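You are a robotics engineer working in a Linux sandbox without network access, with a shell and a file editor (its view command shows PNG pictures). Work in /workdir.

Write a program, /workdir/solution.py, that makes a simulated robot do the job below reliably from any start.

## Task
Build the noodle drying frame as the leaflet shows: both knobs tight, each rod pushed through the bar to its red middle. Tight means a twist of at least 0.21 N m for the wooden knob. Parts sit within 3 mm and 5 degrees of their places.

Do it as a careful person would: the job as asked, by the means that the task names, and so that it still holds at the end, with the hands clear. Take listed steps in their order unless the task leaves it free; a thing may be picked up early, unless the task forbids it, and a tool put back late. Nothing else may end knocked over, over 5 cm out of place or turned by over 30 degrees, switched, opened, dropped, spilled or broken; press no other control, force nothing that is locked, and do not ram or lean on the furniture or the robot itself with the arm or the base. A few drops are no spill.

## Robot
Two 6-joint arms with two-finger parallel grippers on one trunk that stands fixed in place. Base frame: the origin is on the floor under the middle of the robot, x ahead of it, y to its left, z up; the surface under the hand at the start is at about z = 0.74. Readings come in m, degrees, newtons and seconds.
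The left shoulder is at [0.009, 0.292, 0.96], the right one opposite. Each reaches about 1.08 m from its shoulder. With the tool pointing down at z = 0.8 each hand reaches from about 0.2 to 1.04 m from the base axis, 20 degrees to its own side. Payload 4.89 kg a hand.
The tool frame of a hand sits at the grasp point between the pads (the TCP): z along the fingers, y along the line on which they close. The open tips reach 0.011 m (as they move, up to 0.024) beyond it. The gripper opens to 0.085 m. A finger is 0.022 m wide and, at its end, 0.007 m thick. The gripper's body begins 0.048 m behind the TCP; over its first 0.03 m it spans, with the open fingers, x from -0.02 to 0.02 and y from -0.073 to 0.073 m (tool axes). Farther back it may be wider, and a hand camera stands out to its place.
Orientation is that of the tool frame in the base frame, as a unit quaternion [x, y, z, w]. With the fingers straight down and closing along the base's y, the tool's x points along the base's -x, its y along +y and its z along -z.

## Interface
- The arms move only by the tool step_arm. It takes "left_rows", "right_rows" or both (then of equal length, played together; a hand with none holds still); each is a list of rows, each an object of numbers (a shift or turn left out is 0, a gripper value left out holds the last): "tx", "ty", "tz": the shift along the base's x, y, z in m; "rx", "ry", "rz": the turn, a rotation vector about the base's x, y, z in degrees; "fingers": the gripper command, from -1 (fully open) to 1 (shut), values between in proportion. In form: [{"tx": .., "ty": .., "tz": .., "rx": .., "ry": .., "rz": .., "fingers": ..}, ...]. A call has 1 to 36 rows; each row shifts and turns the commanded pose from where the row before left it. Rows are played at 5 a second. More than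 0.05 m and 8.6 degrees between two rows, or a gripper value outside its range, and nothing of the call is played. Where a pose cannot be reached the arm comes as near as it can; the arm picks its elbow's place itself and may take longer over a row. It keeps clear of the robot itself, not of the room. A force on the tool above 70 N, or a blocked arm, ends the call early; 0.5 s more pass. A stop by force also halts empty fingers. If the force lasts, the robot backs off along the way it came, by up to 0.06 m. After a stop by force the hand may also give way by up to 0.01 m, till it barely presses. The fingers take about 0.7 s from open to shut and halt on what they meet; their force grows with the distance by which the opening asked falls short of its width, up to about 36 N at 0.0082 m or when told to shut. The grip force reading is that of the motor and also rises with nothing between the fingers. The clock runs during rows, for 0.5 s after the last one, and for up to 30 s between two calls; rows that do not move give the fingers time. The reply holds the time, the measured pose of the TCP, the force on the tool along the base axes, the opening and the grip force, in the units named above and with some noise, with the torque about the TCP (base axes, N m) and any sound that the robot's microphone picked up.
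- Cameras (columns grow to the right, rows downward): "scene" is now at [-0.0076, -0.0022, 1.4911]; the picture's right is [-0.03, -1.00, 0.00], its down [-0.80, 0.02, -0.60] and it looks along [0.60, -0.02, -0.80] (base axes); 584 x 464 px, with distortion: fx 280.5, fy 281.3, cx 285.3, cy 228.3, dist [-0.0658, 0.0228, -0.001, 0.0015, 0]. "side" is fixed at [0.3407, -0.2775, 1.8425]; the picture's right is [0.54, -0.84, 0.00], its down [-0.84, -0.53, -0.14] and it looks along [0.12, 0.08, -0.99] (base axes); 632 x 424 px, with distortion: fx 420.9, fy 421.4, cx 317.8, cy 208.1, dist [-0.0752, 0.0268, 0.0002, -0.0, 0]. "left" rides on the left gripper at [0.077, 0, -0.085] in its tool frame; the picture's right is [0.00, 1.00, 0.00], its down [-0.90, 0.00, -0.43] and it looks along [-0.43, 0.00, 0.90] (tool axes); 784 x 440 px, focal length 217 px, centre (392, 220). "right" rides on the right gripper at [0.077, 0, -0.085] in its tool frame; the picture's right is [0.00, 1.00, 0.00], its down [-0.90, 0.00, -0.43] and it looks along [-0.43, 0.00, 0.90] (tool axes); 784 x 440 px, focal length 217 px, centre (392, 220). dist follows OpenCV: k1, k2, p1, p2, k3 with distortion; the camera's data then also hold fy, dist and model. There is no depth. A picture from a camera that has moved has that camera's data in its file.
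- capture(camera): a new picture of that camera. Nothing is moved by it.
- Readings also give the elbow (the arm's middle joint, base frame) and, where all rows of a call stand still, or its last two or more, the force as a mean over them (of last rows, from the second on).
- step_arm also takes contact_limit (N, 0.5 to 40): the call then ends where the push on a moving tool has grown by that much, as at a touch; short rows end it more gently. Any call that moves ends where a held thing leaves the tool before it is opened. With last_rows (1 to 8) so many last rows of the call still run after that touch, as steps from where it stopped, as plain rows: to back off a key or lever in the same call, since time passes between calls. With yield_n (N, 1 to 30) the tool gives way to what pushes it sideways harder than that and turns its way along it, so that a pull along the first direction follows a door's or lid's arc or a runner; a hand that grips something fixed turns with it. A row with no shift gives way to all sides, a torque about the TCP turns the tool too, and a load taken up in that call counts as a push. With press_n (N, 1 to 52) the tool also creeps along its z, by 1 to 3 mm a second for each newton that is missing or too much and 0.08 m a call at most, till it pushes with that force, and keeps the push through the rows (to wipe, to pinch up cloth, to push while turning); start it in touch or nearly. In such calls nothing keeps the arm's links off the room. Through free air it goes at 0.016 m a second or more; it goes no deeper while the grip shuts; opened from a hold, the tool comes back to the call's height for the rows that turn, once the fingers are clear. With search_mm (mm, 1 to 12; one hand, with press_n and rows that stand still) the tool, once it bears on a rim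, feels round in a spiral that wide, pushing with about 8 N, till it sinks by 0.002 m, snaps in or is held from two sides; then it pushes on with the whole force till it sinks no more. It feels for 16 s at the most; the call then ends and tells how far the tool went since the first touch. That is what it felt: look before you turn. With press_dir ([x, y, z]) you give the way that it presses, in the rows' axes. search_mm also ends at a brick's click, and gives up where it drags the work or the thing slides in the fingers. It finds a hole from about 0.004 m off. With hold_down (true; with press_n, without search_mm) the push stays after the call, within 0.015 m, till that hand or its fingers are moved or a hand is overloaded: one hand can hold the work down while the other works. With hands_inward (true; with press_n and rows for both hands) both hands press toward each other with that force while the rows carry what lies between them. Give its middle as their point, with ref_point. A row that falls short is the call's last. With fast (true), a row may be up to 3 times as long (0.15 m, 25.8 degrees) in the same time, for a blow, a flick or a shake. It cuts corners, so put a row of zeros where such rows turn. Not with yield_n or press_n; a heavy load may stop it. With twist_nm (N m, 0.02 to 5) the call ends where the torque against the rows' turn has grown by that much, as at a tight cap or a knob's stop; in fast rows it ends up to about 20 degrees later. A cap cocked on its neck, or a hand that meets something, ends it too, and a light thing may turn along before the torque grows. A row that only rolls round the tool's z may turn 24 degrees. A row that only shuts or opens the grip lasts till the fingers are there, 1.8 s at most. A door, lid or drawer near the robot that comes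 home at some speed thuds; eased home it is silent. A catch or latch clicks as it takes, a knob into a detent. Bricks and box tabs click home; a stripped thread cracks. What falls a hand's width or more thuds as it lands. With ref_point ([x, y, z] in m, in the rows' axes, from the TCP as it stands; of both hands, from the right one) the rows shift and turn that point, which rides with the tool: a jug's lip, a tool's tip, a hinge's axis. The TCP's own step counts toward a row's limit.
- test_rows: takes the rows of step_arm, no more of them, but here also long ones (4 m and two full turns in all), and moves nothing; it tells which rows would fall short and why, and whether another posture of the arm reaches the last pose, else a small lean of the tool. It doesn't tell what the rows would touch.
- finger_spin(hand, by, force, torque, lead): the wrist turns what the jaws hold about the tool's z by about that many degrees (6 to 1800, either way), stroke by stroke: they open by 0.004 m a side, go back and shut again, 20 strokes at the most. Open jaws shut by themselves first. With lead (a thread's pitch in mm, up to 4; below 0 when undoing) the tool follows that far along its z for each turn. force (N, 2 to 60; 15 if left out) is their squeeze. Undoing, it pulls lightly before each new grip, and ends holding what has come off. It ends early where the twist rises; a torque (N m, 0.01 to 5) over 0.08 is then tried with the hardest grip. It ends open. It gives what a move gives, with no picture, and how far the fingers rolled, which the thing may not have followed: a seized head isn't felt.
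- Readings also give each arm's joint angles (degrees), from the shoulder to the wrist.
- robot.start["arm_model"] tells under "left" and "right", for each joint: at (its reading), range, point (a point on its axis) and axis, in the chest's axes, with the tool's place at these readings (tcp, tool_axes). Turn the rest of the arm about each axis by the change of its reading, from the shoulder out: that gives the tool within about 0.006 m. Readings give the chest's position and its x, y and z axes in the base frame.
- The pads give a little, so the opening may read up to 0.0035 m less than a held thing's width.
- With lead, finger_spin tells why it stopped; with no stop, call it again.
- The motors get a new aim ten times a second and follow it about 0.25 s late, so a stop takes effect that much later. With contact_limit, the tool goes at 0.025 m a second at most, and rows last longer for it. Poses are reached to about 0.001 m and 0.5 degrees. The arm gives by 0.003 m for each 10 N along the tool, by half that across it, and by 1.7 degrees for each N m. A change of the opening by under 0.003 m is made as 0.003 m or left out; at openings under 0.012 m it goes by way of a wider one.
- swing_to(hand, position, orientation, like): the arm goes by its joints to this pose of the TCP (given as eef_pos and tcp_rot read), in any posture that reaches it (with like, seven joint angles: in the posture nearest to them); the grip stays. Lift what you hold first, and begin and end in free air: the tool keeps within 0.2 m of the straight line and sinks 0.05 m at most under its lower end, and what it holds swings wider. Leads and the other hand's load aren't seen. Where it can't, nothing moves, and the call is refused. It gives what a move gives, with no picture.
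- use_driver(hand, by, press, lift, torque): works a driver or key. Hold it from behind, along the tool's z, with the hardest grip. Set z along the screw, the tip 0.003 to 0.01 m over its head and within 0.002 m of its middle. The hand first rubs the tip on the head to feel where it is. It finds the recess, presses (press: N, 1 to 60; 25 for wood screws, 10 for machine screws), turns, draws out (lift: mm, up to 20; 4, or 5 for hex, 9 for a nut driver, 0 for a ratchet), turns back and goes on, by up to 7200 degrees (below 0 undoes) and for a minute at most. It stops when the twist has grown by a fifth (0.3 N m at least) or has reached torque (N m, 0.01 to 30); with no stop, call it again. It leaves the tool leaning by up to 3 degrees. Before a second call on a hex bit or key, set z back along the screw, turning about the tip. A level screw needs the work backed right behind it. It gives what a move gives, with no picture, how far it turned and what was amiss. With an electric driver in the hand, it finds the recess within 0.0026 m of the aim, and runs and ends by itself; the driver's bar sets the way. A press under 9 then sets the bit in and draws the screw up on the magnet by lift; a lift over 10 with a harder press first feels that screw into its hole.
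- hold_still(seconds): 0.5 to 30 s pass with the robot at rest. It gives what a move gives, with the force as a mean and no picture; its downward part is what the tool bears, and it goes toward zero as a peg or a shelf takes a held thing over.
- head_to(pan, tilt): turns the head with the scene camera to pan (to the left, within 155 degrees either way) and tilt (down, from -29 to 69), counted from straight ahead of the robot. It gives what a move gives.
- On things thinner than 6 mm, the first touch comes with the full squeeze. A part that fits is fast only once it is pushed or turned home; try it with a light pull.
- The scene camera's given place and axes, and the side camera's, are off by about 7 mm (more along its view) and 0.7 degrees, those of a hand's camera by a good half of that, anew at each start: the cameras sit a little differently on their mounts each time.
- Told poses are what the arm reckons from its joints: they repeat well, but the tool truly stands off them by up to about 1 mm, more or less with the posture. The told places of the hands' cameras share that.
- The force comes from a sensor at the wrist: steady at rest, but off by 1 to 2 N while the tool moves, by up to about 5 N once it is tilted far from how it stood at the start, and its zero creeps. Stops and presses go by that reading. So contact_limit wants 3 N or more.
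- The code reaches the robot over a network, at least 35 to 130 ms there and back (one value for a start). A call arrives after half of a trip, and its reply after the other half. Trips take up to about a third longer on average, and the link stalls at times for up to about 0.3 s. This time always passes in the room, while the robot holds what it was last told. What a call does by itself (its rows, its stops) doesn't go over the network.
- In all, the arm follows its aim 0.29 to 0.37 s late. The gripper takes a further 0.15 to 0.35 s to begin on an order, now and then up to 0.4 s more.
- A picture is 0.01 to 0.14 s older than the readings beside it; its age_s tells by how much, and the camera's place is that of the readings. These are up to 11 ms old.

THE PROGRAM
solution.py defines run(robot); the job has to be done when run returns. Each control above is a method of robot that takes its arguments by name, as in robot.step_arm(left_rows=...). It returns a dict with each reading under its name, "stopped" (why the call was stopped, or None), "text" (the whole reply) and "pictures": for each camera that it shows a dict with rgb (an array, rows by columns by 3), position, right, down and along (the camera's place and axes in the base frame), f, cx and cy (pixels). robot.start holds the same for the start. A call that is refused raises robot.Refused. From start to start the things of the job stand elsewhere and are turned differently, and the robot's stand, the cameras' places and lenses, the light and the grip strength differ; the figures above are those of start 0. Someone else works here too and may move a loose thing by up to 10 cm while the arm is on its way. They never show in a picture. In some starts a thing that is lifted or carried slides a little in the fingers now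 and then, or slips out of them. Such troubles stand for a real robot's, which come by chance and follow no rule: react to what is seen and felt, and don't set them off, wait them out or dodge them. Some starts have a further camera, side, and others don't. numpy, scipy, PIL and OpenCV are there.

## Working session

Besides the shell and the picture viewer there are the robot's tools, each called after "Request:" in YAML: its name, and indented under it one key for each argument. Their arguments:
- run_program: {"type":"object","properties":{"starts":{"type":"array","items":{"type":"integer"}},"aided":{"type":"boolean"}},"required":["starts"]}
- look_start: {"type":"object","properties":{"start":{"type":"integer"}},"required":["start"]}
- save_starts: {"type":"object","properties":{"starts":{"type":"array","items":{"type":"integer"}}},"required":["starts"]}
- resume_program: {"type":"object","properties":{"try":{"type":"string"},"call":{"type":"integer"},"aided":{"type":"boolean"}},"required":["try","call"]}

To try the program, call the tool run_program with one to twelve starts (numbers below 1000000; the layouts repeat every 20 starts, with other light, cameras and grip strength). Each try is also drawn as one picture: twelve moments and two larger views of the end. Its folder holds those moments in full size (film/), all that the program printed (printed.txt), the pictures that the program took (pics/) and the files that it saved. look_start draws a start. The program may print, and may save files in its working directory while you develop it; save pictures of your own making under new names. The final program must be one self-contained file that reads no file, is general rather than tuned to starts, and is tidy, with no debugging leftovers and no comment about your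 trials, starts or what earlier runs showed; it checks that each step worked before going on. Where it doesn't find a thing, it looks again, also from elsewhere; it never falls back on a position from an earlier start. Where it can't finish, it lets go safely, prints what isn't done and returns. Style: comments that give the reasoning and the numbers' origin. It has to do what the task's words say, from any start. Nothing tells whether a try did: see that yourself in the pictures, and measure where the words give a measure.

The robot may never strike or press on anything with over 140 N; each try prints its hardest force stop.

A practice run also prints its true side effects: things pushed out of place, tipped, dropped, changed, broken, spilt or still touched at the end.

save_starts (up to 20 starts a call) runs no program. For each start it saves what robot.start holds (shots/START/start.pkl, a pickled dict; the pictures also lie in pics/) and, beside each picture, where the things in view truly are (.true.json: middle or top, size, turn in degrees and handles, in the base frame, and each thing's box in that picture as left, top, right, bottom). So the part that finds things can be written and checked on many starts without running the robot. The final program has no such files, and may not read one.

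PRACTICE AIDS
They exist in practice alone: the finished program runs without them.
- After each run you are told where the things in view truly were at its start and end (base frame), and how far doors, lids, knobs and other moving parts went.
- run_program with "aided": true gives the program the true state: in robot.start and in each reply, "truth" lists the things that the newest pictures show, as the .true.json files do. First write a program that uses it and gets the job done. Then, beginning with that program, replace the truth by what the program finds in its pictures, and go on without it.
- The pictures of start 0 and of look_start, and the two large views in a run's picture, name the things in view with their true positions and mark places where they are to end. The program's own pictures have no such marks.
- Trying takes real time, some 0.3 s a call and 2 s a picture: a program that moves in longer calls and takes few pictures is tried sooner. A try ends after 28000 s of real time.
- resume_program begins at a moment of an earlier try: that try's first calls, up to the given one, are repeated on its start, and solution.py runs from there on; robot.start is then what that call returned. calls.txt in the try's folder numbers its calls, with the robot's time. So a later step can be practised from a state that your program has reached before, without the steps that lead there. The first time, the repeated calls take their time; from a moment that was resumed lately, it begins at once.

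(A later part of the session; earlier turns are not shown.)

View /workdir/shots/12/pics/000_side.png

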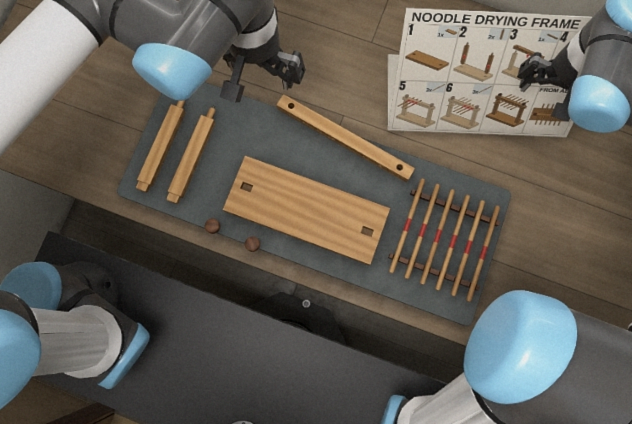

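```bash
cd /workdir && ls -la . src tmp runs && cat src/a_geometry.py
```

```text
.:
total 68
drwxr-xr-x  8 agent agent 4096 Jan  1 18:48 .
drwxr-xr-x 22 root  root  4096 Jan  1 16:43 ..
-rw-r--r--  1 agent agent 1643 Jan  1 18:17 col.py
-rw-r--r--  1 agent agent 2331 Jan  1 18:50 dev.py
-rw-r--r--  1 agent agent 1406 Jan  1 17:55 kin0.py
-rw-r--r--  1 agent agent 2988 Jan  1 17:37 lib0.py
-rw-r--r--  1 agent agent 2635 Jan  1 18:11 m2.py
-rw-r--r--  1 agent agent 2890 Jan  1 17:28 ortho0.py
drwxr-xr-x  2 agent agent 4096 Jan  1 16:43 pics
drwxr-xr-x  7 agent agent 4096 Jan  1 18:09 runs
drwxr-xr-x 22 agent agent 4096 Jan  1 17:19 shots
-rw-r--r--  1 agent agent 4178 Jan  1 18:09 solution.py
drwxr-xr-x  2 agent agent 4096 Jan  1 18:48 src
drwxr-xr-x  3 agent agent 4096 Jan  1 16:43 start0
drwxr-xr-x  2 agent agent 4096 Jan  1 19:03 tmp
-rw-r--r--  1 agent agent  993 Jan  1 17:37 tools.py

runs:
total 28
drwxr-xr-x 7 agent agent 4096 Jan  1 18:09 .
drwxr-xr-x 8 agent agent 4096 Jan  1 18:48 ..
drwxr-xr-x 4 agent agent 4096 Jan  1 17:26 002_start0
drwxr-xr-x 4 agent agent 4096 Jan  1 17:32 003_start0
drwxr-xr-x 4 agent agent 4096 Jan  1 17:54 004_start0
drwxr-xr-x 4 agent agent 4096 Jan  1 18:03 005_start0
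drwxr-xr-x 4 agent agent 4096 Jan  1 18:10 006_start7

src:
total 52
drwxr-xr-x 2 agent agent  4096 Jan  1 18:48 .
drwxr-xr-x 8 agent agent  4096 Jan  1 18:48 ..
-rw-r--r-- 1 agent agent 12808 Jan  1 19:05 a_geometry.py
-rw-r--r-- 1 agent agent  7322 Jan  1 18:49 b_body.py
-rw-r--r-- 1 agent agent 19020 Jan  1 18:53 c_vision.py

tmp:
total 9436
drwxr-xr-x 2 agent agent    4096 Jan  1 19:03 .
drwxr-xr-x 8 agent agent    4096 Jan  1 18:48 ..
-rw-r--r-- 1 agent agent 1647265 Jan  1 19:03 a.png
-rw-r--r-- 1 agent agent   23149 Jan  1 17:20 all.txt
-rw-r--r-- 1 agent agent 2902896 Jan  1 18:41 b.png
-rw-r--r-- 1 agent agent    5601 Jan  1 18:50 cal0.pkl
-rw-r--r-- 1 agent agent    5584 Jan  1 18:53 cal0b.pkl
-rw-r--r-- 1 agent agent    5963 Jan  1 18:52 cal7.pkl
-rw-r--r-- 1 agent agent    5963 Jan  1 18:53 cal7b.pkl
-rw-r--r-- 1 agent agent     744 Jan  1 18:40 l.py
-rw-r--r-- 1 agent agent 4998283 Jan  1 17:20 m.png
-rw-r--r-- 1 agent agent     806 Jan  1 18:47 t1.py
-rw-r--r-- 1 agent agent     475 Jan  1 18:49 t2.py
-rw-r--r-- 1 agent agent    1031 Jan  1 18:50 t3.py
-rw-r--r-- 1 agent agent    1041 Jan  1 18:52 t4.py
-rw-r--r-- 1 agent agent    1403 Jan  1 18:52 t5.py
-rw-r--r-- 1 agent agent    2179 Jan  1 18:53 t6.py
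-rw-r--r-- 1 agent agent    4575 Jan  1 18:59 t7.py
-rw-r--r-- 1 agent agent    1070 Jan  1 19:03 t8.py
"""Build the noodle drying frame: two posts, the bar, two knobs, then six rods.

The parts are found by fitting their known shapes to edges in the pictures, which also
calibrates the cameras. Every fit is made the same way: one hand holds the part just short of
its place, both hand cameras look, and the hand corrects until part and place line up.
Lengths are in metres, angles in degrees, poses are 4 x 4 matrices in the robot's base frame.
"""
import itertools

import cv2
import numpy as np
from scipy.spatial import ConvexHull
from scipy.spatial.transform import Rotation

X, Y, Z = np.eye(3)
HANDS = ('left', 'right')
OTHER = {'left': 'right', 'right': 'left'}
RNG = np.random.default_rng(1)


# --------------------------------------------------------------------------------- geometry

def norm(v):
    return np.linalg.norm(v, axis=-1)


def unit(v):
    return v / np.maximum(norm(v), 1e-12)[..., None]


def dot(a, b):
    return np.sum(a * b, axis=-1)


def pose(place=(0, 0, 0), axes=np.eye(3)):
    """A pose from its origin and axes; stacks of either give a stack of poses."""
    place, axes = np.asarray(place, float), np.asarray(axes, float)
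    T = np.zeros(np.broadcast_shapes(place.shape[:-1], axes.shape[:-2]) + (4, 4))
    T[..., :3, :3], T[..., :3, 3], T[..., 3, 3] = axes, place, 1
    return T


def turn(axis, degrees=1.0):
    """The turn by the rotation vector axis * degrees."""
    vector = np.radians(np.asarray(degrees, float)[..., None] * axis)
    axes = Rotation.from_rotvec(vector.reshape(-1, 3)).as_matrix()
    return pose(axes=axes.reshape(vector.shape + (3,)))


def inv(T):
    back = np.swapaxes(T[..., :3, :3], -1, -2)
    return pose(-(back @ T[..., :3, 3:])[..., 0], back)


def carry(T, points):
    return points @ np.swapaxes(T[..., :3, :3], -1, -2) + T[..., None, :3, 3]


def change(A, B):
    """Shift and rotation vector that lead from pose A to pose B, as six numbers."""
    R = B[..., :3, :3] @ np.swapaxes(A[..., :3, :3], -1, -2)
    spin = Rotation.from_matrix(R.reshape(-1, 3, 3)).as_rotvec(degrees=True)
    return np.concatenate([B[..., :3, 3] - A[..., :3, 3], spin.reshape(R.shape[:-1])], -1)


def changed(T, step):
    """The reverse of change: T shifted, and turned about its own origin."""
    return pose(T[..., :3, 3] + step[..., :3], (turn(step[..., 3:]) @ T)[..., :3, :3])


def shifted(T, by):
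    return pose(by) @ T


def aim(z, y):
    """Axes with the given z, and y as near to the given one as can be."""
    z = unit(np.asarray(z, float))
    x = unit(np.cross(y, z))
    return np.stack([x, np.cross(z, x), np.broadcast_to(z, x.shape)], -1)


def angle(u, v, axis=None):
    """Angle from u to v; signed if it is taken about an axis."""
    across = np.cross(u, v)
    return np.degrees(np.arctan2(norm(across) if axis is None else dot(across, axis), dot(u, v)))


def box(xs, ys, zs):
    """Corners of a box; a single number stands for the range from minus to plus that."""
    return np.array(list(itertools.product(*[(-r, r) if np.isscalar(r) else r
                                             for r in (xs, ys, zs)])), float)


def ring(radius, z, sides=16):
    a = (np.arange(sides) + 0.5) * 2 * np.pi / sides
    radius = radius * 2 / (1 + np.cos(np.pi / sides))     # as wide on average as the circle
    return np.column_stack([radius * np.cos(a), radius * np.sin(a), np.full(sides, z)])


def lathe(*profile, sides=16):
    """Corners of a turned piece from its (radius, z) profile."""
    return np.vstack([ring(r, z, sides) for r, z in profile])


class Solid:
    """A convex body, held as its corners and as planes n . p + d <= 0."""

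    def __init__(self, corners, planes=None):
        self.corners = corners
        self.planes = planes if planes is not None else \
            np.unique(ConvexHull(corners).equations.round(6), axis=0)
        self.low, self.high = corners.min(0), corners.max(0)

    def at(self, T):
        return Solid(carry(T, self.corners), self.planes @ inv(T))

    def distance(self, points):
        """Never more than the true distance; below zero inside."""
        return (points @ self.planes[:, :3].T + self.planes[:, 3]).max(-1)

    def hides(self, eye, points, grow=0.0):
        """Which lines from the eye to the points pass through the body."""
        start = self.planes[:, :3] @ eye + self.planes[:, 3] - grow
        end = points @ self.planes[:, :3].T + self.planes[:, 3] - grow
        cut = start / np.where(np.abs(start - end) < 1e-12, 1e-12, start - end)
        enter = np.where(start > 0, np.where(end > 0, 2, cut), 0).max(-1)
        leave = np.where((start <= 0) & (end > 0), cut, 1).min(-1)
        return (enter < leave) & (start.max() > 0)


class Shape:
    """Convex pieces and marks on them, with samples along all their edges.

    A sample knows the normals of the two faces that meet in it. From any viewpoint that tells
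    whether it lies on the outline, on a visible crease, or is not to be seen.
    """

    def __init__(self, pieces, marks=(), step=0.005):
        self.solids = [Solid(corners) for corners in pieces]
        edges = []
        for corners in pieces:
            hull = ConvexHull(corners)
            normals = hull.equations[:, :3]
            for i, neighbours in enumerate(hull.neighbors):
                for j in neighbours:
                    if i < j and normals[i] @ normals[j] < 0.9999:
                        a, b = corners[np.intersect1d(hull.simplices[i], hull.simplices[j])]
                        edges.append((a, b, normals[i], normals[j], step))
        for loop, normal in marks:
            for a, b in zip(loop, np.roll(loop, 1, 0)):
                n = unit((a + b) * [1, 1, 0]) if normal is None else normal
                edges.append((a, b, n, n, step / 2))
        samples = []
        for a, b, n1, n2, pitch in edges:
            count = max(1, round(norm(b - a) / pitch))
            samples += [(a + (b - a) * (k + 0.5) / count, unit(b - a), n1, n2)
                        for k in range(count)]
        self.points, self.along, self.n1, self.n2 = np.moveaxis(np.array(samples), 1, 0)
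        bend = dot(self.n1, self.n2)
        self.mark = bend > 0.99999
        self.sharp = bend < 0.4         # a gentler bend stands for a round surface or a chamfer
        self.corners = np.vstack(pieces)

    def facing(self, eye, stride=1):
        """How far the eye stands in front of each sample's two faces."""
        return [eye @ n[::stride].T - dot(self.points, n)[::stride] for n in (self.n1, self.n2)]

    def seen(self, eye, stride=1):
        """(samples on the outline, all samples that show as an edge) for an eye."""
        f1, f2 = self.facing(eye, stride)
        outline = f1 * f2 < 0
        return outline, outline | ((self.sharp | self.mark)[::stride] & (f1 > 0) & (f2 > 0))


# ---------------------------------------------------------------------------------- the kit
# Sizes as measured on the parts. The posts, the bar, the knobs and the rods have their origin
# in their middle and z along their length.

TABLE_Z = 0.74              # the task's figure; the pictures refine it
BOARD_THICK = 0.014
BOARD_ON_BASE = pose([0.045, 0, -0.020])        # where to begin fitting the board
POST_Y = 0.14               # mortises and pin holes, from the middle
ROD_YS = (0.10, 0.06, 0.02, -0.02, -0.06, -0.10)    # the leaflet's order: left three first
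POST_OVER_BASE = 0.117      # middle to middle, as assembled
BAR_OVER_BASE = 0.217
KNOB_OVER_BAR = 0.0295
ROD_HALF, BAR_HALF = 0.11, 0.015


def bore(radius, normal, depth, z):
    """The rim of a hole in a side of the bar."""
    return carry(pose(normal * depth + z * Z, aim(normal, Z)), ring(radius, 0, 12)), normal


def mortise(y):
    return box(0.0084, (y - 0.0124, y + 0.0124), (0.013,))[[0, 1, 3, 2]], Z


SHAPES = {
    'base': Shape([np.vstack([box(0.065, 0.17, (-0.0097, 0.013)), box(0.061, 0.166, (-0.013,))])],
                  [mortise(POST_Y), mortise(-POST_Y)]),
    # The board carries the two rails of the rods' rack.
    'board': Shape([box(0.1595, 0.4195, (-0.007, 0.0066))] +
                   [box((x - 0.005, x + 0.005), (-0.409, -0.203), (0.006, 0.0227))
                    for x in (-0.075, 0.075)], step=0.012),
    'leaflet': Shape([np.vstack([box(0.094, 0.21, (-0.1325,)), box((0.056,), 0.21, (0.1325,))])],
                     step=0.012),
    # Body, tenon, pin and threaded stud.
    'post': Shape([np.vstack([box(0.012, 0.0145, (-0.1038, 0.0857)),
                              box(0.0105, 0.016, (-0.1038, 0.0857))]),
                   np.vstack([box(0.008, 0.012, (-0.119, -0.1037)), box(0.006, 0.01, (-0.121,))]),
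                   lathe((0.007, 0.0856), (0.007, 0.1087), (0.0057, 0.112)),
                   lathe((0.0025, 0.1119), (0.0025, 0.121), sides=12)], step=0.004),
    # The rods pass along the bar's x, the pins along its y.
    'bar': Shape([box(BAR_HALF, 0.014, 0.17)],
                 [bore(0.0053, s * X, BAR_HALF, z) for s in (1, -1) for z in ROD_YS] +
                 [bore(0.0073, s * Y, 0.014, z) for s in (1, -1) for z in (POST_Y, -POST_Y)]),
    # Neck and head.
    'knob': Shape([lathe((0.0106, -0.0155), (0.0106, -0.0065), sides=24),
                   lathe((0.0106, -0.0066), (0.0158, -0.0015), (0.0158, 0.0113), (0.0112, 0.0155),
                         sides=24)], [(ring(0.0034, -0.0155, 8), -Z)], step=0.002),
    'rod': Shape([lathe((0.0033, -ROD_HALF), (0.005, -0.107), (0.005, 0.107), (0.0033, ROD_HALF))],
                 [(ring(0.005, z), None) for z in (BAR_HALF, -BAR_HALF)], step=0.006),
}
LYING = [turn(Y, 90), turn(Y, 90) @ turn(Z, 90)]
# How a thing can rest on a level top. On its side a knob leans on its narrower neck.
RESTS = {'base': [pose()], 'leaflet': [pose()], 'post': LYING, 'bar': LYING, 'rod': LYING[:1],
         'knob': [pose(), turn(Y, 180), turn(Y, 70)]}


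class Thing:
    """Something with a pose that the pictures can correct; pose is None while it is lost."""

    def __init__(self, kind=None, T=None):
        self.kind, self.shape = kind, SHAPES.get(kind)
        self.pose = self.last = T
        self.built = False          # in its place in the frame
        self.hand = None            # the hand that holds it, and how
        self.in_hand = None

    def solids(self):
        return [solid.at(self.pose) for solid in self.shape.solids]


def solids_of(things):
    return [solid for thing in things if thing.pose is not None for solid in thing.solids()]


class Ground:
    """A height map of the table and of what lies low on it."""
    CELL = 0.003

    def __init__(self, table_z, things):
        self.table_z = table_z
        xs, ys = np.arange(0, 1.3, self.CELL), np.arange(-1, 1, self.CELL)
        self.grid = np.stack(np.meshgrid(xs, ys, indexing='ij'), -1)
        self.top = np.full(self.grid.shape[:2], table_z)
        for solid in solids_of(things):
            if solid.high[2] < table_z + 0.07:
                (i0, j0), (i1, j1) = self.cell(solid.low), self.cell(solid.high)
                top = self.top[i0:i1 + 1, j0:j1 + 1]
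                np.maximum(top, solid.high[2] * self.under(solid, self.grid[i0:i1 + 1, j0:j1 + 1]),
                           out=top)

    @staticmethod
    def under(solid, places):
        outline = ConvexHull(solid.corners[:, :2]).equations
        return (places @ outline[:, :2].T + outline[:, 2]).max(-1) < 0

    def cell(self, points):
        index = np.rint((points[..., :2] - self.grid[0, 0]) / self.CELL).astype(int)
        return np.clip(index, 0, np.array(self.top.shape) - 1)

    def height(self, points):
        index = self.cell(points)
        return self.top[index[..., 0], index[..., 1]]

    def settle(self, shape, poses):
        """Poses let down onto the map; a long part slopes if one end comes to lie higher."""
        slopes, length = np.zeros(1), unit(poses[:, :3, 2] * [1, 1, 0])
        if shape in (SHAPES['post'], SHAPES['bar'], SHAPES['rod']):
            slopes = np.array([0, 2, -2, 4, -4, 6, -6, 9, -9, 13, -13.0])
            level = np.cross(Z, length) * np.degrees(np.arcsin(poses[:, 2, 2:3].clip(-1, 1)))
            poses = changed(poses, np.hstack([0 * level, level]))
        probes = np.vstack([shape.points[::1 + len(shape.points) // 40],
                            shape.corners[::1 + len(shape.corners) // 12]])
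        arms = carry(poses, probes) - poses[:, None, :3, 3]
        need = self.height(arms + poses[:, None, :3, 3]) - arms[..., 2]
        out = dot(arms, length[:, None])
        heights = np.stack([(need - out * np.sin(np.radians(s))).max(1) for s in slopes], 1)
        best = (heights + 2e-5 * np.abs(slopes)).argmin(1)
        rise = (heights[np.arange(len(poses)), best] - poses[:, 2, 3])[:, None] * Z
        return changed(poses, np.hstack([rise, np.cross(length, Z) * slopes[best, None]]))
```

```bash
cd /workdir && cat src/b_body.py && cat dev.py && cat tools.py
```

```text
# ------------------------------------------------------------------------- the robot's body

JAW = 0.085
# The hand camera in the tool frame, from the task.
CAMERA = pose([0.077, 0, -0.085], np.column_stack([Y, unit(np.array([-0.9025, 0, -0.4307])),
                                                   unit(np.array([-0.4307, 0, 0.9025]))]))


def tip_reach(width):
    """How far the fingertips stand beyond the TCP; they swing on links 57 mm long."""
    return 0.011 - 0.0432 + np.sqrt(0.05715 ** 2 - (width / 2 - 0.0051) ** 2)


def link(half_x, half_wide, a, b):
    """A finger's link between two (y, z) points."""
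    a, b = np.array([0, *a]), np.array([0, *b])
    return carry(pose(a, aim(b - a, X)), box(half_wide, half_x, (-half_wide / 2,
                                                                 norm(b - a) + half_wide / 2)))


GRIPPERS = {}


def gripper(width):
    """The gripper's shape at an opening, in the tool frame, measured in pictures of it."""
    key = round(width * 1000)
    if key not in GRIPPERS:
        y, tip = key / 2000, tip_reach(key / 1000)
        elbow = (np.interp(key, [0, 30, 85], [0.055, 0.059, 0.062]),
                 np.interp(key, [0, 30, 85], [-0.063, -0.068, -0.085]))
        finger = [np.vstack([box(0.011, (y, y + 0.0075), (tip,)),
                             box(0.011, (y, y + 0.014), (tip - 0.012, tip - 0.040))]),
                  box(0.014, (y + 0.002, y + 0.032), (tip - 0.056, tip - 0.040)),
                  link(0.0195, 0.006, (0.013, -0.078), (y + 0.0076, tip - 0.046)),
                  link(0.014, 0.007, (y + 0.0255, tip - 0.049), elbow),
                  link(0.014, 0.007, (0.03, -0.087), elbow)]
        body = [np.vstack([box(0.02, 0.036, (-0.105, -0.054)), box(0.008, 0.02, (-0.048,))]),
                lathe((0.039, -0.145), (0.039, -0.100), sides=12),
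                carry(CAMERA, box(0.013, 0.013, (-0.027, -0.002))),
                box((0.03, 0.085), 0.012, (-0.125, -0.105)),
                box((-0.06, -0.03), 0.018, (-0.12, -0.085))]
        GRIPPERS[key] = Shape(finger + [c * [1, -1, 1] for c in finger] + body, step=0.006)
    return GRIPPERS[key]


class Arm:
    """Kinematics of one arm, from the model that the robot gives of itself."""
    JOINTS = [0, 1, 3, 4, 5, 6]         # the third reading is not a joint

    def __init__(self, start, hand):
        model = start['arm_model'][hand]
        chest = pose(start['chest position'], np.array(start['chest axes']).T)
        self.home, self.limits, points, axes = (
            np.array(model[key], float)[self.JOINTS] for key in ('at', 'range', 'point', 'axis'))
        self.points, self.axes = carry(chest, points), unit(axes @ chest[:3, :3].T)
        tool = np.array(model['tool_axes'])
        self.tool = chest @ pose(model['tcp'], aim(tool[2], tool[1]))
        foot, shoulder, elbow, wrist, knuckle, flange = self.points
        side, z = self.axes[1], self.tool[:3, 2]
        # The last two axes cross in the wrist's centre.
        self.back = (self.tool[:3, 3] - knuckle) @ z
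        centre = self.tool[:3, 3] - self.back * z
        self.offset = (centre - foot) @ side
        self.lengths = [norm(np.cross(b - a, side))
                        for a, b in ((foot, elbow), (elbow, wrist), (wrist, centre))]
        self.senses = np.sign([1, 1, self.axes[2] @ side, self.axes[3] @ side,
                               self.axes[4] @ np.cross(z, side), self.axes[5] @ z])
        self.zero = self.home - self.bends(self.tool)[0]
        # The tubes and joint housings: (joints that move it, from, to, radius).
        out = side * ((shoulder - foot) @ side)
        self.tubes = [(1, foot, shoulder + 0.4 * out, 0.07), (2, shoulder, elbow + out, 0.06),
                      (2, elbow + 1.3 * out, elbow - 0.2 * out, 0.065), (3, elbow, wrist, 0.05),
                      (3, wrist + 0.3 * (wrist - knuckle), knuckle, 0.046),
                      (4, knuckle + 0.35 * (knuckle - centre), centre, 0.046),
                      (5, centre - 0.035 * z, flange, 0.046)]
        balls = [(moved, point, radius) for moved, a, b, radius in self.tubes
                 for point in np.linspace(a, b, 2 + int(norm(b - a) / 0.035))]
        self.ball_link, self.ball_place, self.ball_radius = map(np.array, zip(*balls))
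        self.prisms = [(moved, Solid(carry(pose(a, aim(b - a, [1, 1, 1])),
                                           lathe((r, -r / 2), (r, norm(b - a) + r / 2), sides=8))))
                       for moved, a, b, r in self.tubes]

    def bends(self, T):
        """The joint angles but for their zeros, elbow up, and whether the pose is in reach."""
        z, (upper, fore, short) = T[..., :3, 2], self.lengths
        centre = T[..., :3, 3] - self.back * z - self.points[0]
        out = np.hypot(centre[..., 0], centre[..., 1])
        heading = (np.arctan2(centre[..., 1], centre[..., 0])
                   - np.arcsin(np.clip(self.offset / out, -1, 1)))
        ahead = np.stack([np.cos(heading), np.sin(heading), 0 * heading], -1)
        side = np.cross(Z, ahead)
        across = unit(np.cross(z, side))
        wrist = centre - short * across
        r, h = dot(wrist, ahead), wrist[..., 2]
        span = np.hypot(r, h)
        cosine = (upper ** 2 + span ** 2 - fore ** 2) / (2 * upper * span)
        rise = np.arctan2(h, r) + np.arccos(np.clip(cosine, -1, 1))
        elbow = upper * (np.cos(rise)[..., None] * ahead + np.sin(rise)[..., None] * Z)
        forearm = (r[..., None] * ahead + h[..., None] * Z) - elbow
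        bends = np.stack([angle(X, ahead, self.axes[0]), angle(Z, elbow, side),
                          angle(elbow, forearm, side), angle(forearm, across, side),
                          angle(side, z, -across) * -1, angle(across, T[..., :3, 0], z)], -1)
        return bends * self.senses, (np.abs(cosine) < 1) & (out > abs(self.offset) + 0.05)

    def solve(self, T):
        """Joint angles for tool poses, and the degrees that they keep from any limit."""
        bends, reached = self.bends(T)
        middle = self.limits.mean(1)
        q = (bends + self.zero - middle + 180) % 360 - 180 + middle
        spare = np.minimum(q - self.limits[:, 0], self.limits[:, 1] - q)
        # With the wrist straight, or the elbow, a small move takes a large swing of the joints.
        spare[..., 4] = 65 - np.abs(q[..., 4] - 90)
        spare[..., 2] = np.minimum(spare[..., 2], q[..., 2] - 20)
        return q, np.where(reached, spare.min(-1), -90)

    def links(self, q):
        """How each link has moved from where it was at the start."""
        moves = [np.broadcast_to(np.eye(4), q.shape[:-1] + (4, 4))]
        for k, (point, axis) in enumerate(zip(self.points, self.axes)):
            moves.append(moves[-1] @ pose(point) @ turn(axis, q[..., k] - self.home[k])
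                         @ pose(-point))
        return np.stack(moves, -3)

    def tcp(self, q):
        return self.links(q)[..., 6, :, :] @ self.tool

    def balls(self, q):
        moves = self.links(q)[..., self.ball_link, :3, :]
        return dot(moves[..., :3], self.ball_place[:, None]) + moves[..., 3]

    def solids(self, T, width):
        moves = self.links(self.solve(T)[0])
        return ([solid.at(T) for solid in gripper(width).solids] +
                [solid.at(moves[moved]) for moved, solid in self.prisms])

import sys,time; sys.path.insert(0,'/workdir')
for f in ('a_geometry','b_body','c_vision'): exec(compile(open(f'/workdir/src/{f}.py').read(),f,'exec'))
from tools import *
np.set_printoptions(precision=4,suppress=True,linewidth=170)
NAMES={'frame post':'post','holed bar':'bar','drying rod':'rod','wooden knob':'knob','frame base':'base','noodle frame board':'board','noodle drying frame leaflet':'leaflet'}
def tcp(d,h): return pose(d[h+'_eef_pos'],Rotation.from_quat(d[h+'_tcp_rot']).as_matrix())
def mkview(p,d,A,mounts):
    cam=min(HANDS,key=lambda h:norm(p['position']-np.array(d[h+'_eef_pos'])))
    if 'dist' in p: cam='scene'
    return View(p,cam,mounts[cam],[s for h in HANDS for s in A[h].solids(tcp(d,h),d[h+'_gripper_width'])])
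def draw(view,things,k=2,crop=None,robot=False,dots=True):
    im=np.clip(view.rgb,0,255).astype(np.uint8)
    if robot:
        m=view.silhouette(view.robot); im[cv2.morphologyEx(m,cv2.MORPH_GRADIENT,np.ones((2,2),np.uint8))>0]=(0,255,255)
    im=cv2.resize(im,None,fx=k,fy=k,interpolation=cv2.INTER_CUBIC)
    S=solids_of(things)
    for t in things:
        if t.pose is None: continue
        i,px,n,o=view.predict(t,S)
        if not len(i): continue
        off,cl=view.match(px,n,1.5); ok=cl*(abs(off-view.halo*o)<.9)>.5
        for u,g in zip((px+.5)*k-.5,ok): cv2.circle(im,tuple(np.rint(u*16).astype(int)),8 if k<4 else 16,(0,255,0) if g else (255,0,255),-1,cv2.LINE_8,4)
    if crop is not None:
        c,w,h=crop
        if len(c)==3: c=view.pixels(carry(inv(view.eye),np.array([c])))[0]
        im=cv2.getRectSubPix(im,(w,h),tuple(map(float,np.rint((np.array(c)+.5)*k))))
    return im
def err(t,T):
    c=[x for x in T if NAMES[x['name']]==t.kind]
    if not c or t.pose is None: return None
    x=min(c,key=lambda x:norm(np.array(x['centre'])-t.pose[:3,3]))
    return (t.pose[:3,3]-x['centre'])*1e3, x['tilt'], angle(t.pose[:3,2],Z)
def true_things(T):
    out=[]
    for x in T:
        k=NAMES[x['name']]; c=np.array(x['centre'])
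        if k in('base','leaflet'): R=turn(Z,x['yaw']+90)
        elif k=='board': R=pose(); c=c*[1,1,0]+[0,0,.747]
        elif k=='bar': R=turn(Z,x['yaw']+90)@turn(X,90)
        elif k=='knob': R=turn(Z,x['yaw'])@turn(X,x['tilt'])
        else: R=turn(Z,x['yaw']+90)@turn(Y,x['tilt'])
        out.append(Thing(k,pose(c)@R))
    return out
import pickle, json, numpy as np, cv2
from PIL import Image
def load(s): return pickle.load(open(f'/workdir/shots/{s}/start.pkl','rb'))
def truth(s):
    import glob
    out={}
    for f in sorted(glob.glob(f'/workdir/shots/{s}/pics/*.true.json')):
        for t in json.load(open(f))['things']:
            out[(t['name'],tuple(t['centre']))]=t
    return list(out.values())
import glob
def snaps(run):
    return [pickle.load(open(f,'rb')) for f in sorted(glob.glob(f'/workdir/runs/{run}*/snap_*.pkl'))]
def sheet(ims,cols=2,scale=1.0,path='/workdir/tmp/a.png'):
    h=max(i.shape[0] for i in ims); w=max(i.shape[1] for i in ims)
    ims=[np.pad(i,((0,h-i.shape[0]),(0,w-i.shape[1]),(0,0))) for i in ims]
    while len(ims)%cols: ims.append(np.zeros_like(ims[0]))
    m=np.vstack([np.hstack(ims[i:i+cols]) for i in range(0,len(ims),cols)])
    if scale!=1: m=cv2.resize(m,None,fx=scale,fy=scale,interpolation=cv2.INTER_AREA if scale<1 else cv2.INTER_CUBIC)
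    Image.fromarray(m).save(path)
```

```bash
cd /workdir && cat src/c_vision.py
```

```text
# ----------------------------------------------------------------------------------- vision

BINS = 12           # edge directions, over the full circle
UNSEEN = 255
# Brightness, red against blue, and green against both. Hue counts more than brightness, so
# that the shadow along a part's foot does not pass for its edge.
CONTRAST = np.array([[0.33, 0.33, 0.33], [0.9, 0, -0.9], [0.4, -0.8, 0.4]], np.float32).T


class View:
    """A picture, where it was taken from, and the parts of the robot that stood in its way."""

    def __init__(self, picture, camera, mount, robot_solids):
        self.camera, self.mount, self.robot = camera, mount, robot_solids
        self.told = pose(picture['position'], aim(picture['along'], picture['down']))
        self.slack = Thing(T=pose())        # the arm stands a little off its told pose
        self.halo = 0.0                     # pixels by which blur widens every outline
        self.focal = np.array([picture['f'], picture.get('fy', picture['f'])])
        self.centre = np.array([picture['cx'], picture['cy']]) - 0.5
        rgb = np.ascontiguousarray(picture['rgb'][..., :3])
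        if picture.get('dist') is not None:
            lens = np.vstack([np.column_stack([np.diag(self.focal), self.centre]), Z])
            rgb = cv2.undistort(rgb, lens, np.array(picture['dist'], float))
        self.rgb = cv2.GaussianBlur(rgb.astype(np.float32), (0, 0), 0.6)
        self.size = np.array(rgb.shape[1::-1])
        self.edges = self.find_edges()

    def find_edges(self):
        """Edge pixels as (column, row, direction in bins, whether it points from warm to cold).

        Ratios of colours depend neither on the exposure nor, across an edge, on the cast. The
        kit's woods are all warmer than the board and the table.
        """
        log = np.log(cv2.GaussianBlur(self.rgb, (0, 0), 0.6) + 20)
        dx, dy = (cv2.Sobel(log, -1, *order, scale=125) for order in ((1, 0), (0, 1)))
        channel = (dx ** 2 + dy ** 2).argmax(-1)[..., None]
        dx, dy = (np.take_along_axis(d, channel, -1)[..., 0] for d in (dx, dy))
        rows, columns = np.nonzero(cv2.Canny(dx.astype(np.int16), dy.astype(np.int16),
                                             22, 38, L2gradient=True))
        warm = cv2.GaussianBlur(log @ np.float32([1.5, -1, -0.5]), (0, 0), 1.0)
        normal = unit(np.column_stack([dx[rows, columns], dy[rows, columns]]))
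        slope = dot(normal, np.column_stack([cv2.Sobel(warm, -1, *order, scale=1 / 8)[rows, columns]
                                             for order in ((1, 0), (0, 1))]))
        normal *= np.where(slope > 0, -1, 1)[:, None]
        direction = np.arctan2(normal[:, 1], normal[:, 0]) * BINS / (2 * np.pi)
        return columns, rows, direction, np.abs(slope) > 0.014

    @property
    def eye(self):
        return self.told @ self.mount.pose @ self.slack.pose

    def pixels(self, local):
        """Pixels of points that are given in the camera's frame."""
        return local[..., :2] / np.maximum(local[..., 2:], 1e-3) * self.focal + self.centre

    def inside(self, pixels, border=3):
        return np.all((pixels > border) & (pixels < self.size - 1 - border), -1)

    def colour(self, pixels):
        grid = pixels.astype(np.float32)
        return cv2.remap(self.rgb, grid[..., 0], grid[..., 1], cv2.INTER_CUBIC,
                         borderMode=cv2.BORDER_REPLICATE)

    def silhouette(self, solids):
        mask, back = np.zeros(self.size[::-1], np.uint8), inv(self.eye)
        for solid in solids:
            corners = carry(back, solid.corners)
            front, rear = corners[corners[:, 2] > 0.01], corners[corners[:, 2] <= 0.01][:, None]
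            if len(front) and solid.distance(self.eye[:3, 3]) > 0.012:
                cuts = rear + (front - rear) * (0.01 - rear[..., 2:]) / (front - rear)[..., 2:]
                outline = self.pixels(np.vstack([front, cuts.reshape(-1, 3)]))
                cv2.fillConvexPoly(mask, cv2.convexHull(outline.round().astype(np.int32)), 1)
        return mask

    def hidden(self, points, solids):
        """Which points lie behind the robot or behind one of the solids."""
        eye, hidden = self.eye[:3, 3], np.zeros(len(points), bool)
        rays = unit(points - eye)
        for solid, grow in [(s, -0.0004) for s in solids] + [(s, 0.0005) for s in self.robot]:
            middle = (solid.low + solid.high) / 2 - eye
            near = ~hidden & (norm(np.cross(rays, middle)) < norm(solid.high - solid.low) / 2)
            if near.any() and (grow < 0 or solid.distance(eye) > 0.012):
                hidden[near] = solid.hides(eye, points[near], grow)
        return hidden

    def predict(self, thing, solids):
        """The thing's edge samples that should show: (index, pixel, normal, on the outline)."""
        shape, T = thing.shape, inv(self.eye) @ thing.pose
        eye = inv(T)[:3, 3]
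        outline, seen = shape.seen(eye)
        local = carry(T, shape.points)
        # The two edges of a face that is seen nearly edge on blur into one.
        slant = np.min([np.where(f > 0, f, 1) for f in shape.facing(eye)], 0) / norm(local)
        seen &= ~shape.sharp | (slant * 0.025 * self.focal[0] / norm(local) > 2.5)
        seen &= (local[:, 2] > 0.02) & self.inside(self.pixels(local))
        seen &= norm(np.cross(shape.along, unit(shape.points - eye))) > 0.15
        index = np.flatnonzero(seen)
        index = index[~self.hidden(carry(thing.pose, shape.points[index]), solids)]
        pixels, normals = self.edge_normals(local[index], shape.along[index] @ T[:3, :3].T,
                                            (shape.n1 + shape.n2)[index] @ T[:3, :3].T)
        return index, pixels, normals, outline[index]

    def edge_normals(self, local, along, outward):
        plane = np.cross(local, along)
        plane *= np.sign(dot(plane, outward) + 1e-12)[:, None]
        return self.pixels(local), unit(plane[:, :2])

    def match(self, pixels, normals, reach):
        """Offset of the likeliest edge along each normal, and its clearness from 0 to 1."""
        steps = np.arange(-reach - 1, reach + 1.1, 0.5)
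        colours = self.colour(pixels[:, None] + steps[:, None] * normals[:, None])
        slope = norm((colours[:, 2:] - colours[:, :-2]) @ CONTRAST)
        contrast = slope / (norm(colours[:, 1:-1]) + 35)
        peak = (slope[:, 1:-1] >= slope[:, :-2]) & (slope[:, 1:-1] > slope[:, 2:])
        merit = peak * np.minimum(contrast[:, 1:-1], 0.12) * np.exp(-(steps[2:-2] / reach) ** 2)
        best, row = merit.argmax(1), np.arange(len(pixels))
        a, b, c = (slope[row, best + k] for k in range(3))
        between = np.clip((a - c) / np.minimum(a - 2 * b + c, -1e-6) / 2, -0.5, 0.5)
        clear = (contrast[row, best + 1] / 0.025) ** 4 * peak[row, best]
        return steps[best + 2] + between / 2, clear / (1 + clear)

    def chart(self, known):
        """The edges that no known thing explains: (their warm pixels, distance maps).

        There is a map for each direction from warm to cold, and one for each direction of any
        edge. They hold quarters of a pixel.
        """
        solids = solids_of(known)
        covered = self.silhouette(self.robot + solids_of(t for t in known if t.kind == 'leaflet'))
        explained = np.zeros_like(covered)
        for thing in known:
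            _, pixels, normals, _ = self.predict(thing, solids)
            half = normals[:, ::-1] * [1, -1] * (6 if thing.kind == 'board' else 3)
            cv2.polylines(explained, np.stack([pixels - half, pixels + half], 1).round()
                          .astype(np.int32), False, 1, 3)
        covered = cv2.dilate(covered, np.ones((5, 5), np.uint8))
        columns, rows, direction, warm = self.edges
        new = (covered | explained)[rows, columns] == 0
        maps = []
        for k in range(BINS + BINS // 2):
            period = BINS if k < BINS else BINS // 2
            off = np.abs((direction - k + period / 2) % period - period / 2)
            chosen = new & (off < 0.85) & (warm | (k >= BINS))
            blank = np.ones_like(covered)
            blank[rows[chosen], columns[chosen]] = 0
            quarters = np.minimum(4 * cv2.distanceTransform(blank, cv2.DIST_L2, 3), UNSEEN - 1)
            maps.append(np.where(covered, UNSEEN, quarters).astype(np.uint8))
        heading = direction * 2 * np.pi / BINS
        seeds = np.column_stack([columns, rows, np.cos(heading), np.sin(heading)])[new & warm]
        return (seeds[:, :2], seeds[:, 2:]), np.array(maps)

    def rate(self, thing, poses, maps, blur, stride):
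        """How much of the thing's edges each pose lays on edges of the picture."""
        shape, T = thing.shape, (inv(self.eye) @ poses).astype(np.float32)
        outline, seen = shape.seen(inv(T)[:, :3, 3], stride)
        which, index = np.nonzero(seen)
        R = T[which, :3, :3]
        local, along, outward = (np.einsum('nij,nj->ni', R, v[::stride].astype(np.float32)[index])
                                 for v in (shape.points, shape.along, shape.n1 + shape.n2))
        local += T[which, :3, 3]
        pixels, normals = self.edge_normals(local, along, outward)
        keep = self.inside(pixels) & (local[:, 2] > 0.02)
        which, index, (u, v) = which[keep], index[keep], np.rint(pixels[keep]).astype(int).T
        direction = np.rint(np.arctan2(normals[keep, 1], normals[keep, 0]) * BINS / (2 * np.pi))
        direction = direction.astype(int) + (BINS // 2 if thing.kind == 'leaflet' else 0)
        worth = np.exp(-0.5 * (np.arange(256) / 4 / blur) ** 2) - 0.25
        worth[UNSEEN] = 0
        plain = worth[maps[BINS + direction % (BINS // 2), v, u]]
        signed = np.where(outline[which, index], worth[maps[direction % BINS, v, u]], plain)
        return np.bincount(which, plain + signed, len(poses)) * stride / 2


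def breed(thing, views, maps, poses, vary, blurs):
    """Keep the best poses and vary them by less and less; returns poses, the best first."""
    for k, blur in enumerate(blurs):
        if k:
            scale = blur / blurs[0] * RNG.uniform(0.1, 1, (500, 1))
            poses = np.concatenate([poses, vary(poses[RNG.integers(0, len(poses), 500)], scale)])
        stride = 1 + len(thing.shape.points) // (120 if k == 0 else 300)
        marks = sum(view.rate(thing, poses, m, blur, stride) for view, m in zip(views, maps))
        poses = poses[np.argsort(-marks)[:500]]
        # An early favourite is often a partial match, so a pose drops back for each better
        # one that is much like it.
        alike = (norm(poses[:, None, :3, 3] - poses[:, :3, 3]) < 0.02) & \
            (poses[:, :3, 2] @ poses[:, :3, 2].T > 0.9)
        poses = poses[np.argsort(np.arange(len(poses)) + 60 * np.tril(alike, -1).sum(1))[:24]]
    return poses


def belief(shift, spin, axes=np.eye(3)):
    """The information matrix of a pose that is known to `shift` and `spin` along some axes."""
    both = np.kron(np.eye(2), axes)
    sigma = np.concatenate([np.broadcast_to(shift, 3), np.broadcast_to(spin, 3)])
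    return both @ np.diag(sigma ** -2.0) @ both.T


def fit(views, things, beliefs, solids, reaches=(3, 2, 1.5)):
    """Least squares of edge offsets over the poses in `beliefs` ({thing: information}).

    Those may be things in view, camera mounts and the views' slacks. `solids()` tells what
    can hide an edge. Each thing gets `match`, the share of its visible edges that the
    pictures bear out, and `shown`, how many samples that is of.
    """
    free = {thing: 6 * k for k, thing in enumerate(beliefs)}
    anchors = {thing: thing.pose if thing.kind else pose() for thing in free}
    size = 6 * len(free) + len(views)
    prior = np.diag(np.full(size, 0.3 ** -2))           # a halo is about 0.3 px
    for thing, k in free.items():
        prior[k:k + 6, k:k + 6] = beliefs[thing]
    for reach in reaches:
        blocks, obstacles = [], solids()
        for (v, view), thing in itertools.product(enumerate(views), things):
            index, pixels, normals, outline = view.predict(thing, obstacles)
            if not len(index):
                continue
            offset, clear = view.match(pixels, normals, reach)
            points = carry(thing.pose, thing.shape.points[index])
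            local = carry(inv(view.eye), points)
            pull = normals * view.focal / local[:, 2:]
            pull = np.column_stack([pull, -dot(pull, local[:, :2]) / local[:, 2]])
            J = np.zeros((len(index), size))
            J[:, 6 * len(free) + v] = outline
            for body in (view.mount, view.slack):
                if body in free:
                    J[:, free[body]:][:, :6] = -np.hstack([pull, np.radians(np.cross(local, pull))])
            if thing in free:
                pull = pull @ view.eye[:3, :3].T
                J[:, free[thing]:][:, :6] = np.hstack(
                    [pull, np.radians(np.cross(points - thing.pose[:3, 3], pull))])
            blocks.append((J, offset - view.halo * outline, clear,
                           np.full(len(index), things.index(thing))))
        if not blocks:
            blocks = [(np.zeros((0, size)), np.zeros(0), np.zeros(0), np.zeros(0, int))]
        J, offset, clear, owner = map(np.concatenate, zip(*blocks))
        gone = np.concatenate([change(anchors[t], t.pose) for t in free] +
                              [[view.halo for view in views]])
        step = np.zeros(size)
        for scale in (reach / 2, reach / 3, reach / 4):
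            # Neighbouring samples err together, so each counts as good to one pixel only.
            weight = clear / (1 + ((offset - J @ step) / scale) ** 2) ** 2
            information = J.T @ (J * weight[:, None]) + prior
            step = np.linalg.solve(information, J.T @ (weight * offset) - prior @ gone)
        for thing, k in free.items():
            thing.pose = changed(thing.pose, step[k:k + 6])
        for view, more in zip(views, step[6 * len(free):]):
            view.halo += more
    borne_out = clear * (np.abs(offset - J @ step) < 0.9)
    for k, thing in enumerate(things):
        thing.shown = np.sum(owner == k)
        thing.match = borne_out[owner == k].sum() / max(thing.shown, 1)


def slacks(views):
    """The task puts the tool within about 1 mm of its told pose."""
    return {view.slack: belief(0.0005, 0.06) for view in views}


def resting(thing):
    """A thing that lies may be anywhere and turned any way, but at its height and level."""
    return belief([0.02, 0.02, 0.002], [8, 8, 8] if thing.kind == 'knob' else [2, 2, 10])


def guesses(thing, views, seeds, ground, count):
    """Resting poses that each lay a point of the thing's outline on a warm edge pixel."""
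    rows = []
    for view, (pixels, normals) in zip(views, seeds):
        rays, beside = (np.column_stack([(p - view.centre) / view.focal, np.ones(len(p))])
                        @ view.eye[:3, :3].T for p in (pixels, pixels + normals[:, ::-1] * [-1, 1]))
        rows.append(np.hstack([np.tile(view.eye[:3, 3], (len(rays), 1)), rays,
                               np.cross(beside, rays) * [1, 1, 0]])[rays[:, 2] < -0.2])
    rows = np.vstack(rows)
    if not len(rows):
        return np.zeros((0, 4, 4))
    eye, ray, outward = np.split(rows[RNG.integers(0, len(rows), count)], 3, 1)
    shape, rests = thing.shape, np.array(RESTS[thing.kind])
    poses = rests[RNG.integers(0, len(rests), count)]
    index = RNG.choice(np.flatnonzero(~shape.mark), count)
    normal = dot(poses[:, :3, :3], unit(shape.n1 + shape.n2)[index, None]) * [1, 1, 0]
    flip = 180 if thing.kind == 'leaflet' else 0        # it alone is colder than the table
    poses = turn(Z, angle(normal, outward, Z) + flip + RNG.normal(0, 3, count)) @ poses
    spot = dot(poses[:, :3, :3], shape.points[index, None])
    poses[:, 2, 3] = ground.table_z + BOARD_THICK - carry(poses, shape.corners)[..., 2].min(1)
    for _ in range(2):
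        level = (poses[:, 2, 3] + spot[:, 2])[:, None]
        poses[:, :3, 3] = eye + ray * (level - eye[:, 2:]) / ray[:, 2:] - spot
        poses = ground.settle(shape, poses)
    x, y = poses[:, :2, 3].T
    return poses[(norm(normal) > 0.3) & (x > 0.18) & (x < 1.1) & (np.abs(y) < 0.8)]


def search(thing, views, known, ground, near=None, radius=np.inf):
    """Put a thing where it best explains the edges that the known things leave over."""
    seeds, maps = zip(*[view.chart(known) for view in views])
    size = np.ptp(thing.shape.corners, axis=0)
    poses = guesses(thing, views, seeds, ground, 8000)
    if near is not None:
        poses = np.concatenate([near[None], poses[norm(poses[:, :2, 3] - near[:2, 3]) < radius]])
    if not len(poses):
        thing.match = thing.shown = 0
        return

    def vary(parents, scale):
        step = RNG.normal(size=(len(parents), 6)) * scale
        step *= [0.01, 0.01, 0, 0, 0, 40 if thing.kind == 'knob' else 6]
        lengthwise = parents[:, :3, size.argmax()] * [1, 1, 0]
        step[:, :3] += lengthwise * RNG.normal(size=scale.shape) * scale * size.max() / 6
        if thing.kind == 'post':        # end for end, or on its other side, it looks much the same
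            other = np.array([pose([0, 0, -0.018]) @ turn(X, 180), turn(Z, 90)] + 10 * [pose()])
            parents = parents @ other[RNG.integers(0, len(other), len(parents))]
        return ground.settle(thing.shape, changed(parents, step))

    tried = []
    for T in breed(thing, views, maps, poses, vary, (7, 5, 4, 3, 2, 1.5)):
        if len(tried) < 3 and all(norm(T[:3, 3] - t[:3, 3]) > 0.005 or
                                  angle(T[:3, 2], t[:3, 2]) > 30 for *_, t in tried):
            thing.pose = T
            fit(views, [thing], {thing: resting(thing)}, lambda: solids_of(known + [thing]))
            mark = sum(view.rate(thing, thing.pose[None], m, 1.2, 1)[0]
                       for view, m in zip(views, maps))
            tried.append((mark, thing.match, thing.shown, thing.pose))
    thing.mark, thing.match, thing.shown, thing.pose = max(tried, key=lambda t: t[0])


def track(thing, views, known, pivot, spread):
    """Put a thing where it fits best near its pose, give or take `spread` about a pivot pose."""
    maps = [view.chart(known)[1] for view in views]

    def vary(parents, scale):
        step = RNG.normal(size=(len(parents), 6)) * spread * scale
        return pivot @ changed(pose(), step) @ inv(pivot) @ parents

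    poses = vary(np.tile(thing.pose, (2500, 1, 1)), np.linspace(0, 1.3, 2500)[:, None])
    thing.pose = breed(thing, views, maps, poses, lambda parents, scale: vary(parents, scale / 2),
                       (4, 3, 2, 1.5, 1.2))[0]


def register(view, base):
    """Turn and shift a view, as far as its mount may be off, until it shows the base in place."""
    copy = Thing('base', base.pose)
    track(copy, [view], [], view.eye, np.repeat([0.005, 0.6], 3))
    fit([view], [copy], {copy: belief(0.005, 1.0)}, copy.solids)
    view.slack.pose = inv(view.told @ view.mount.pose) @ base.pose @ inv(copy.pose) @ view.eye
    return copy.match
```

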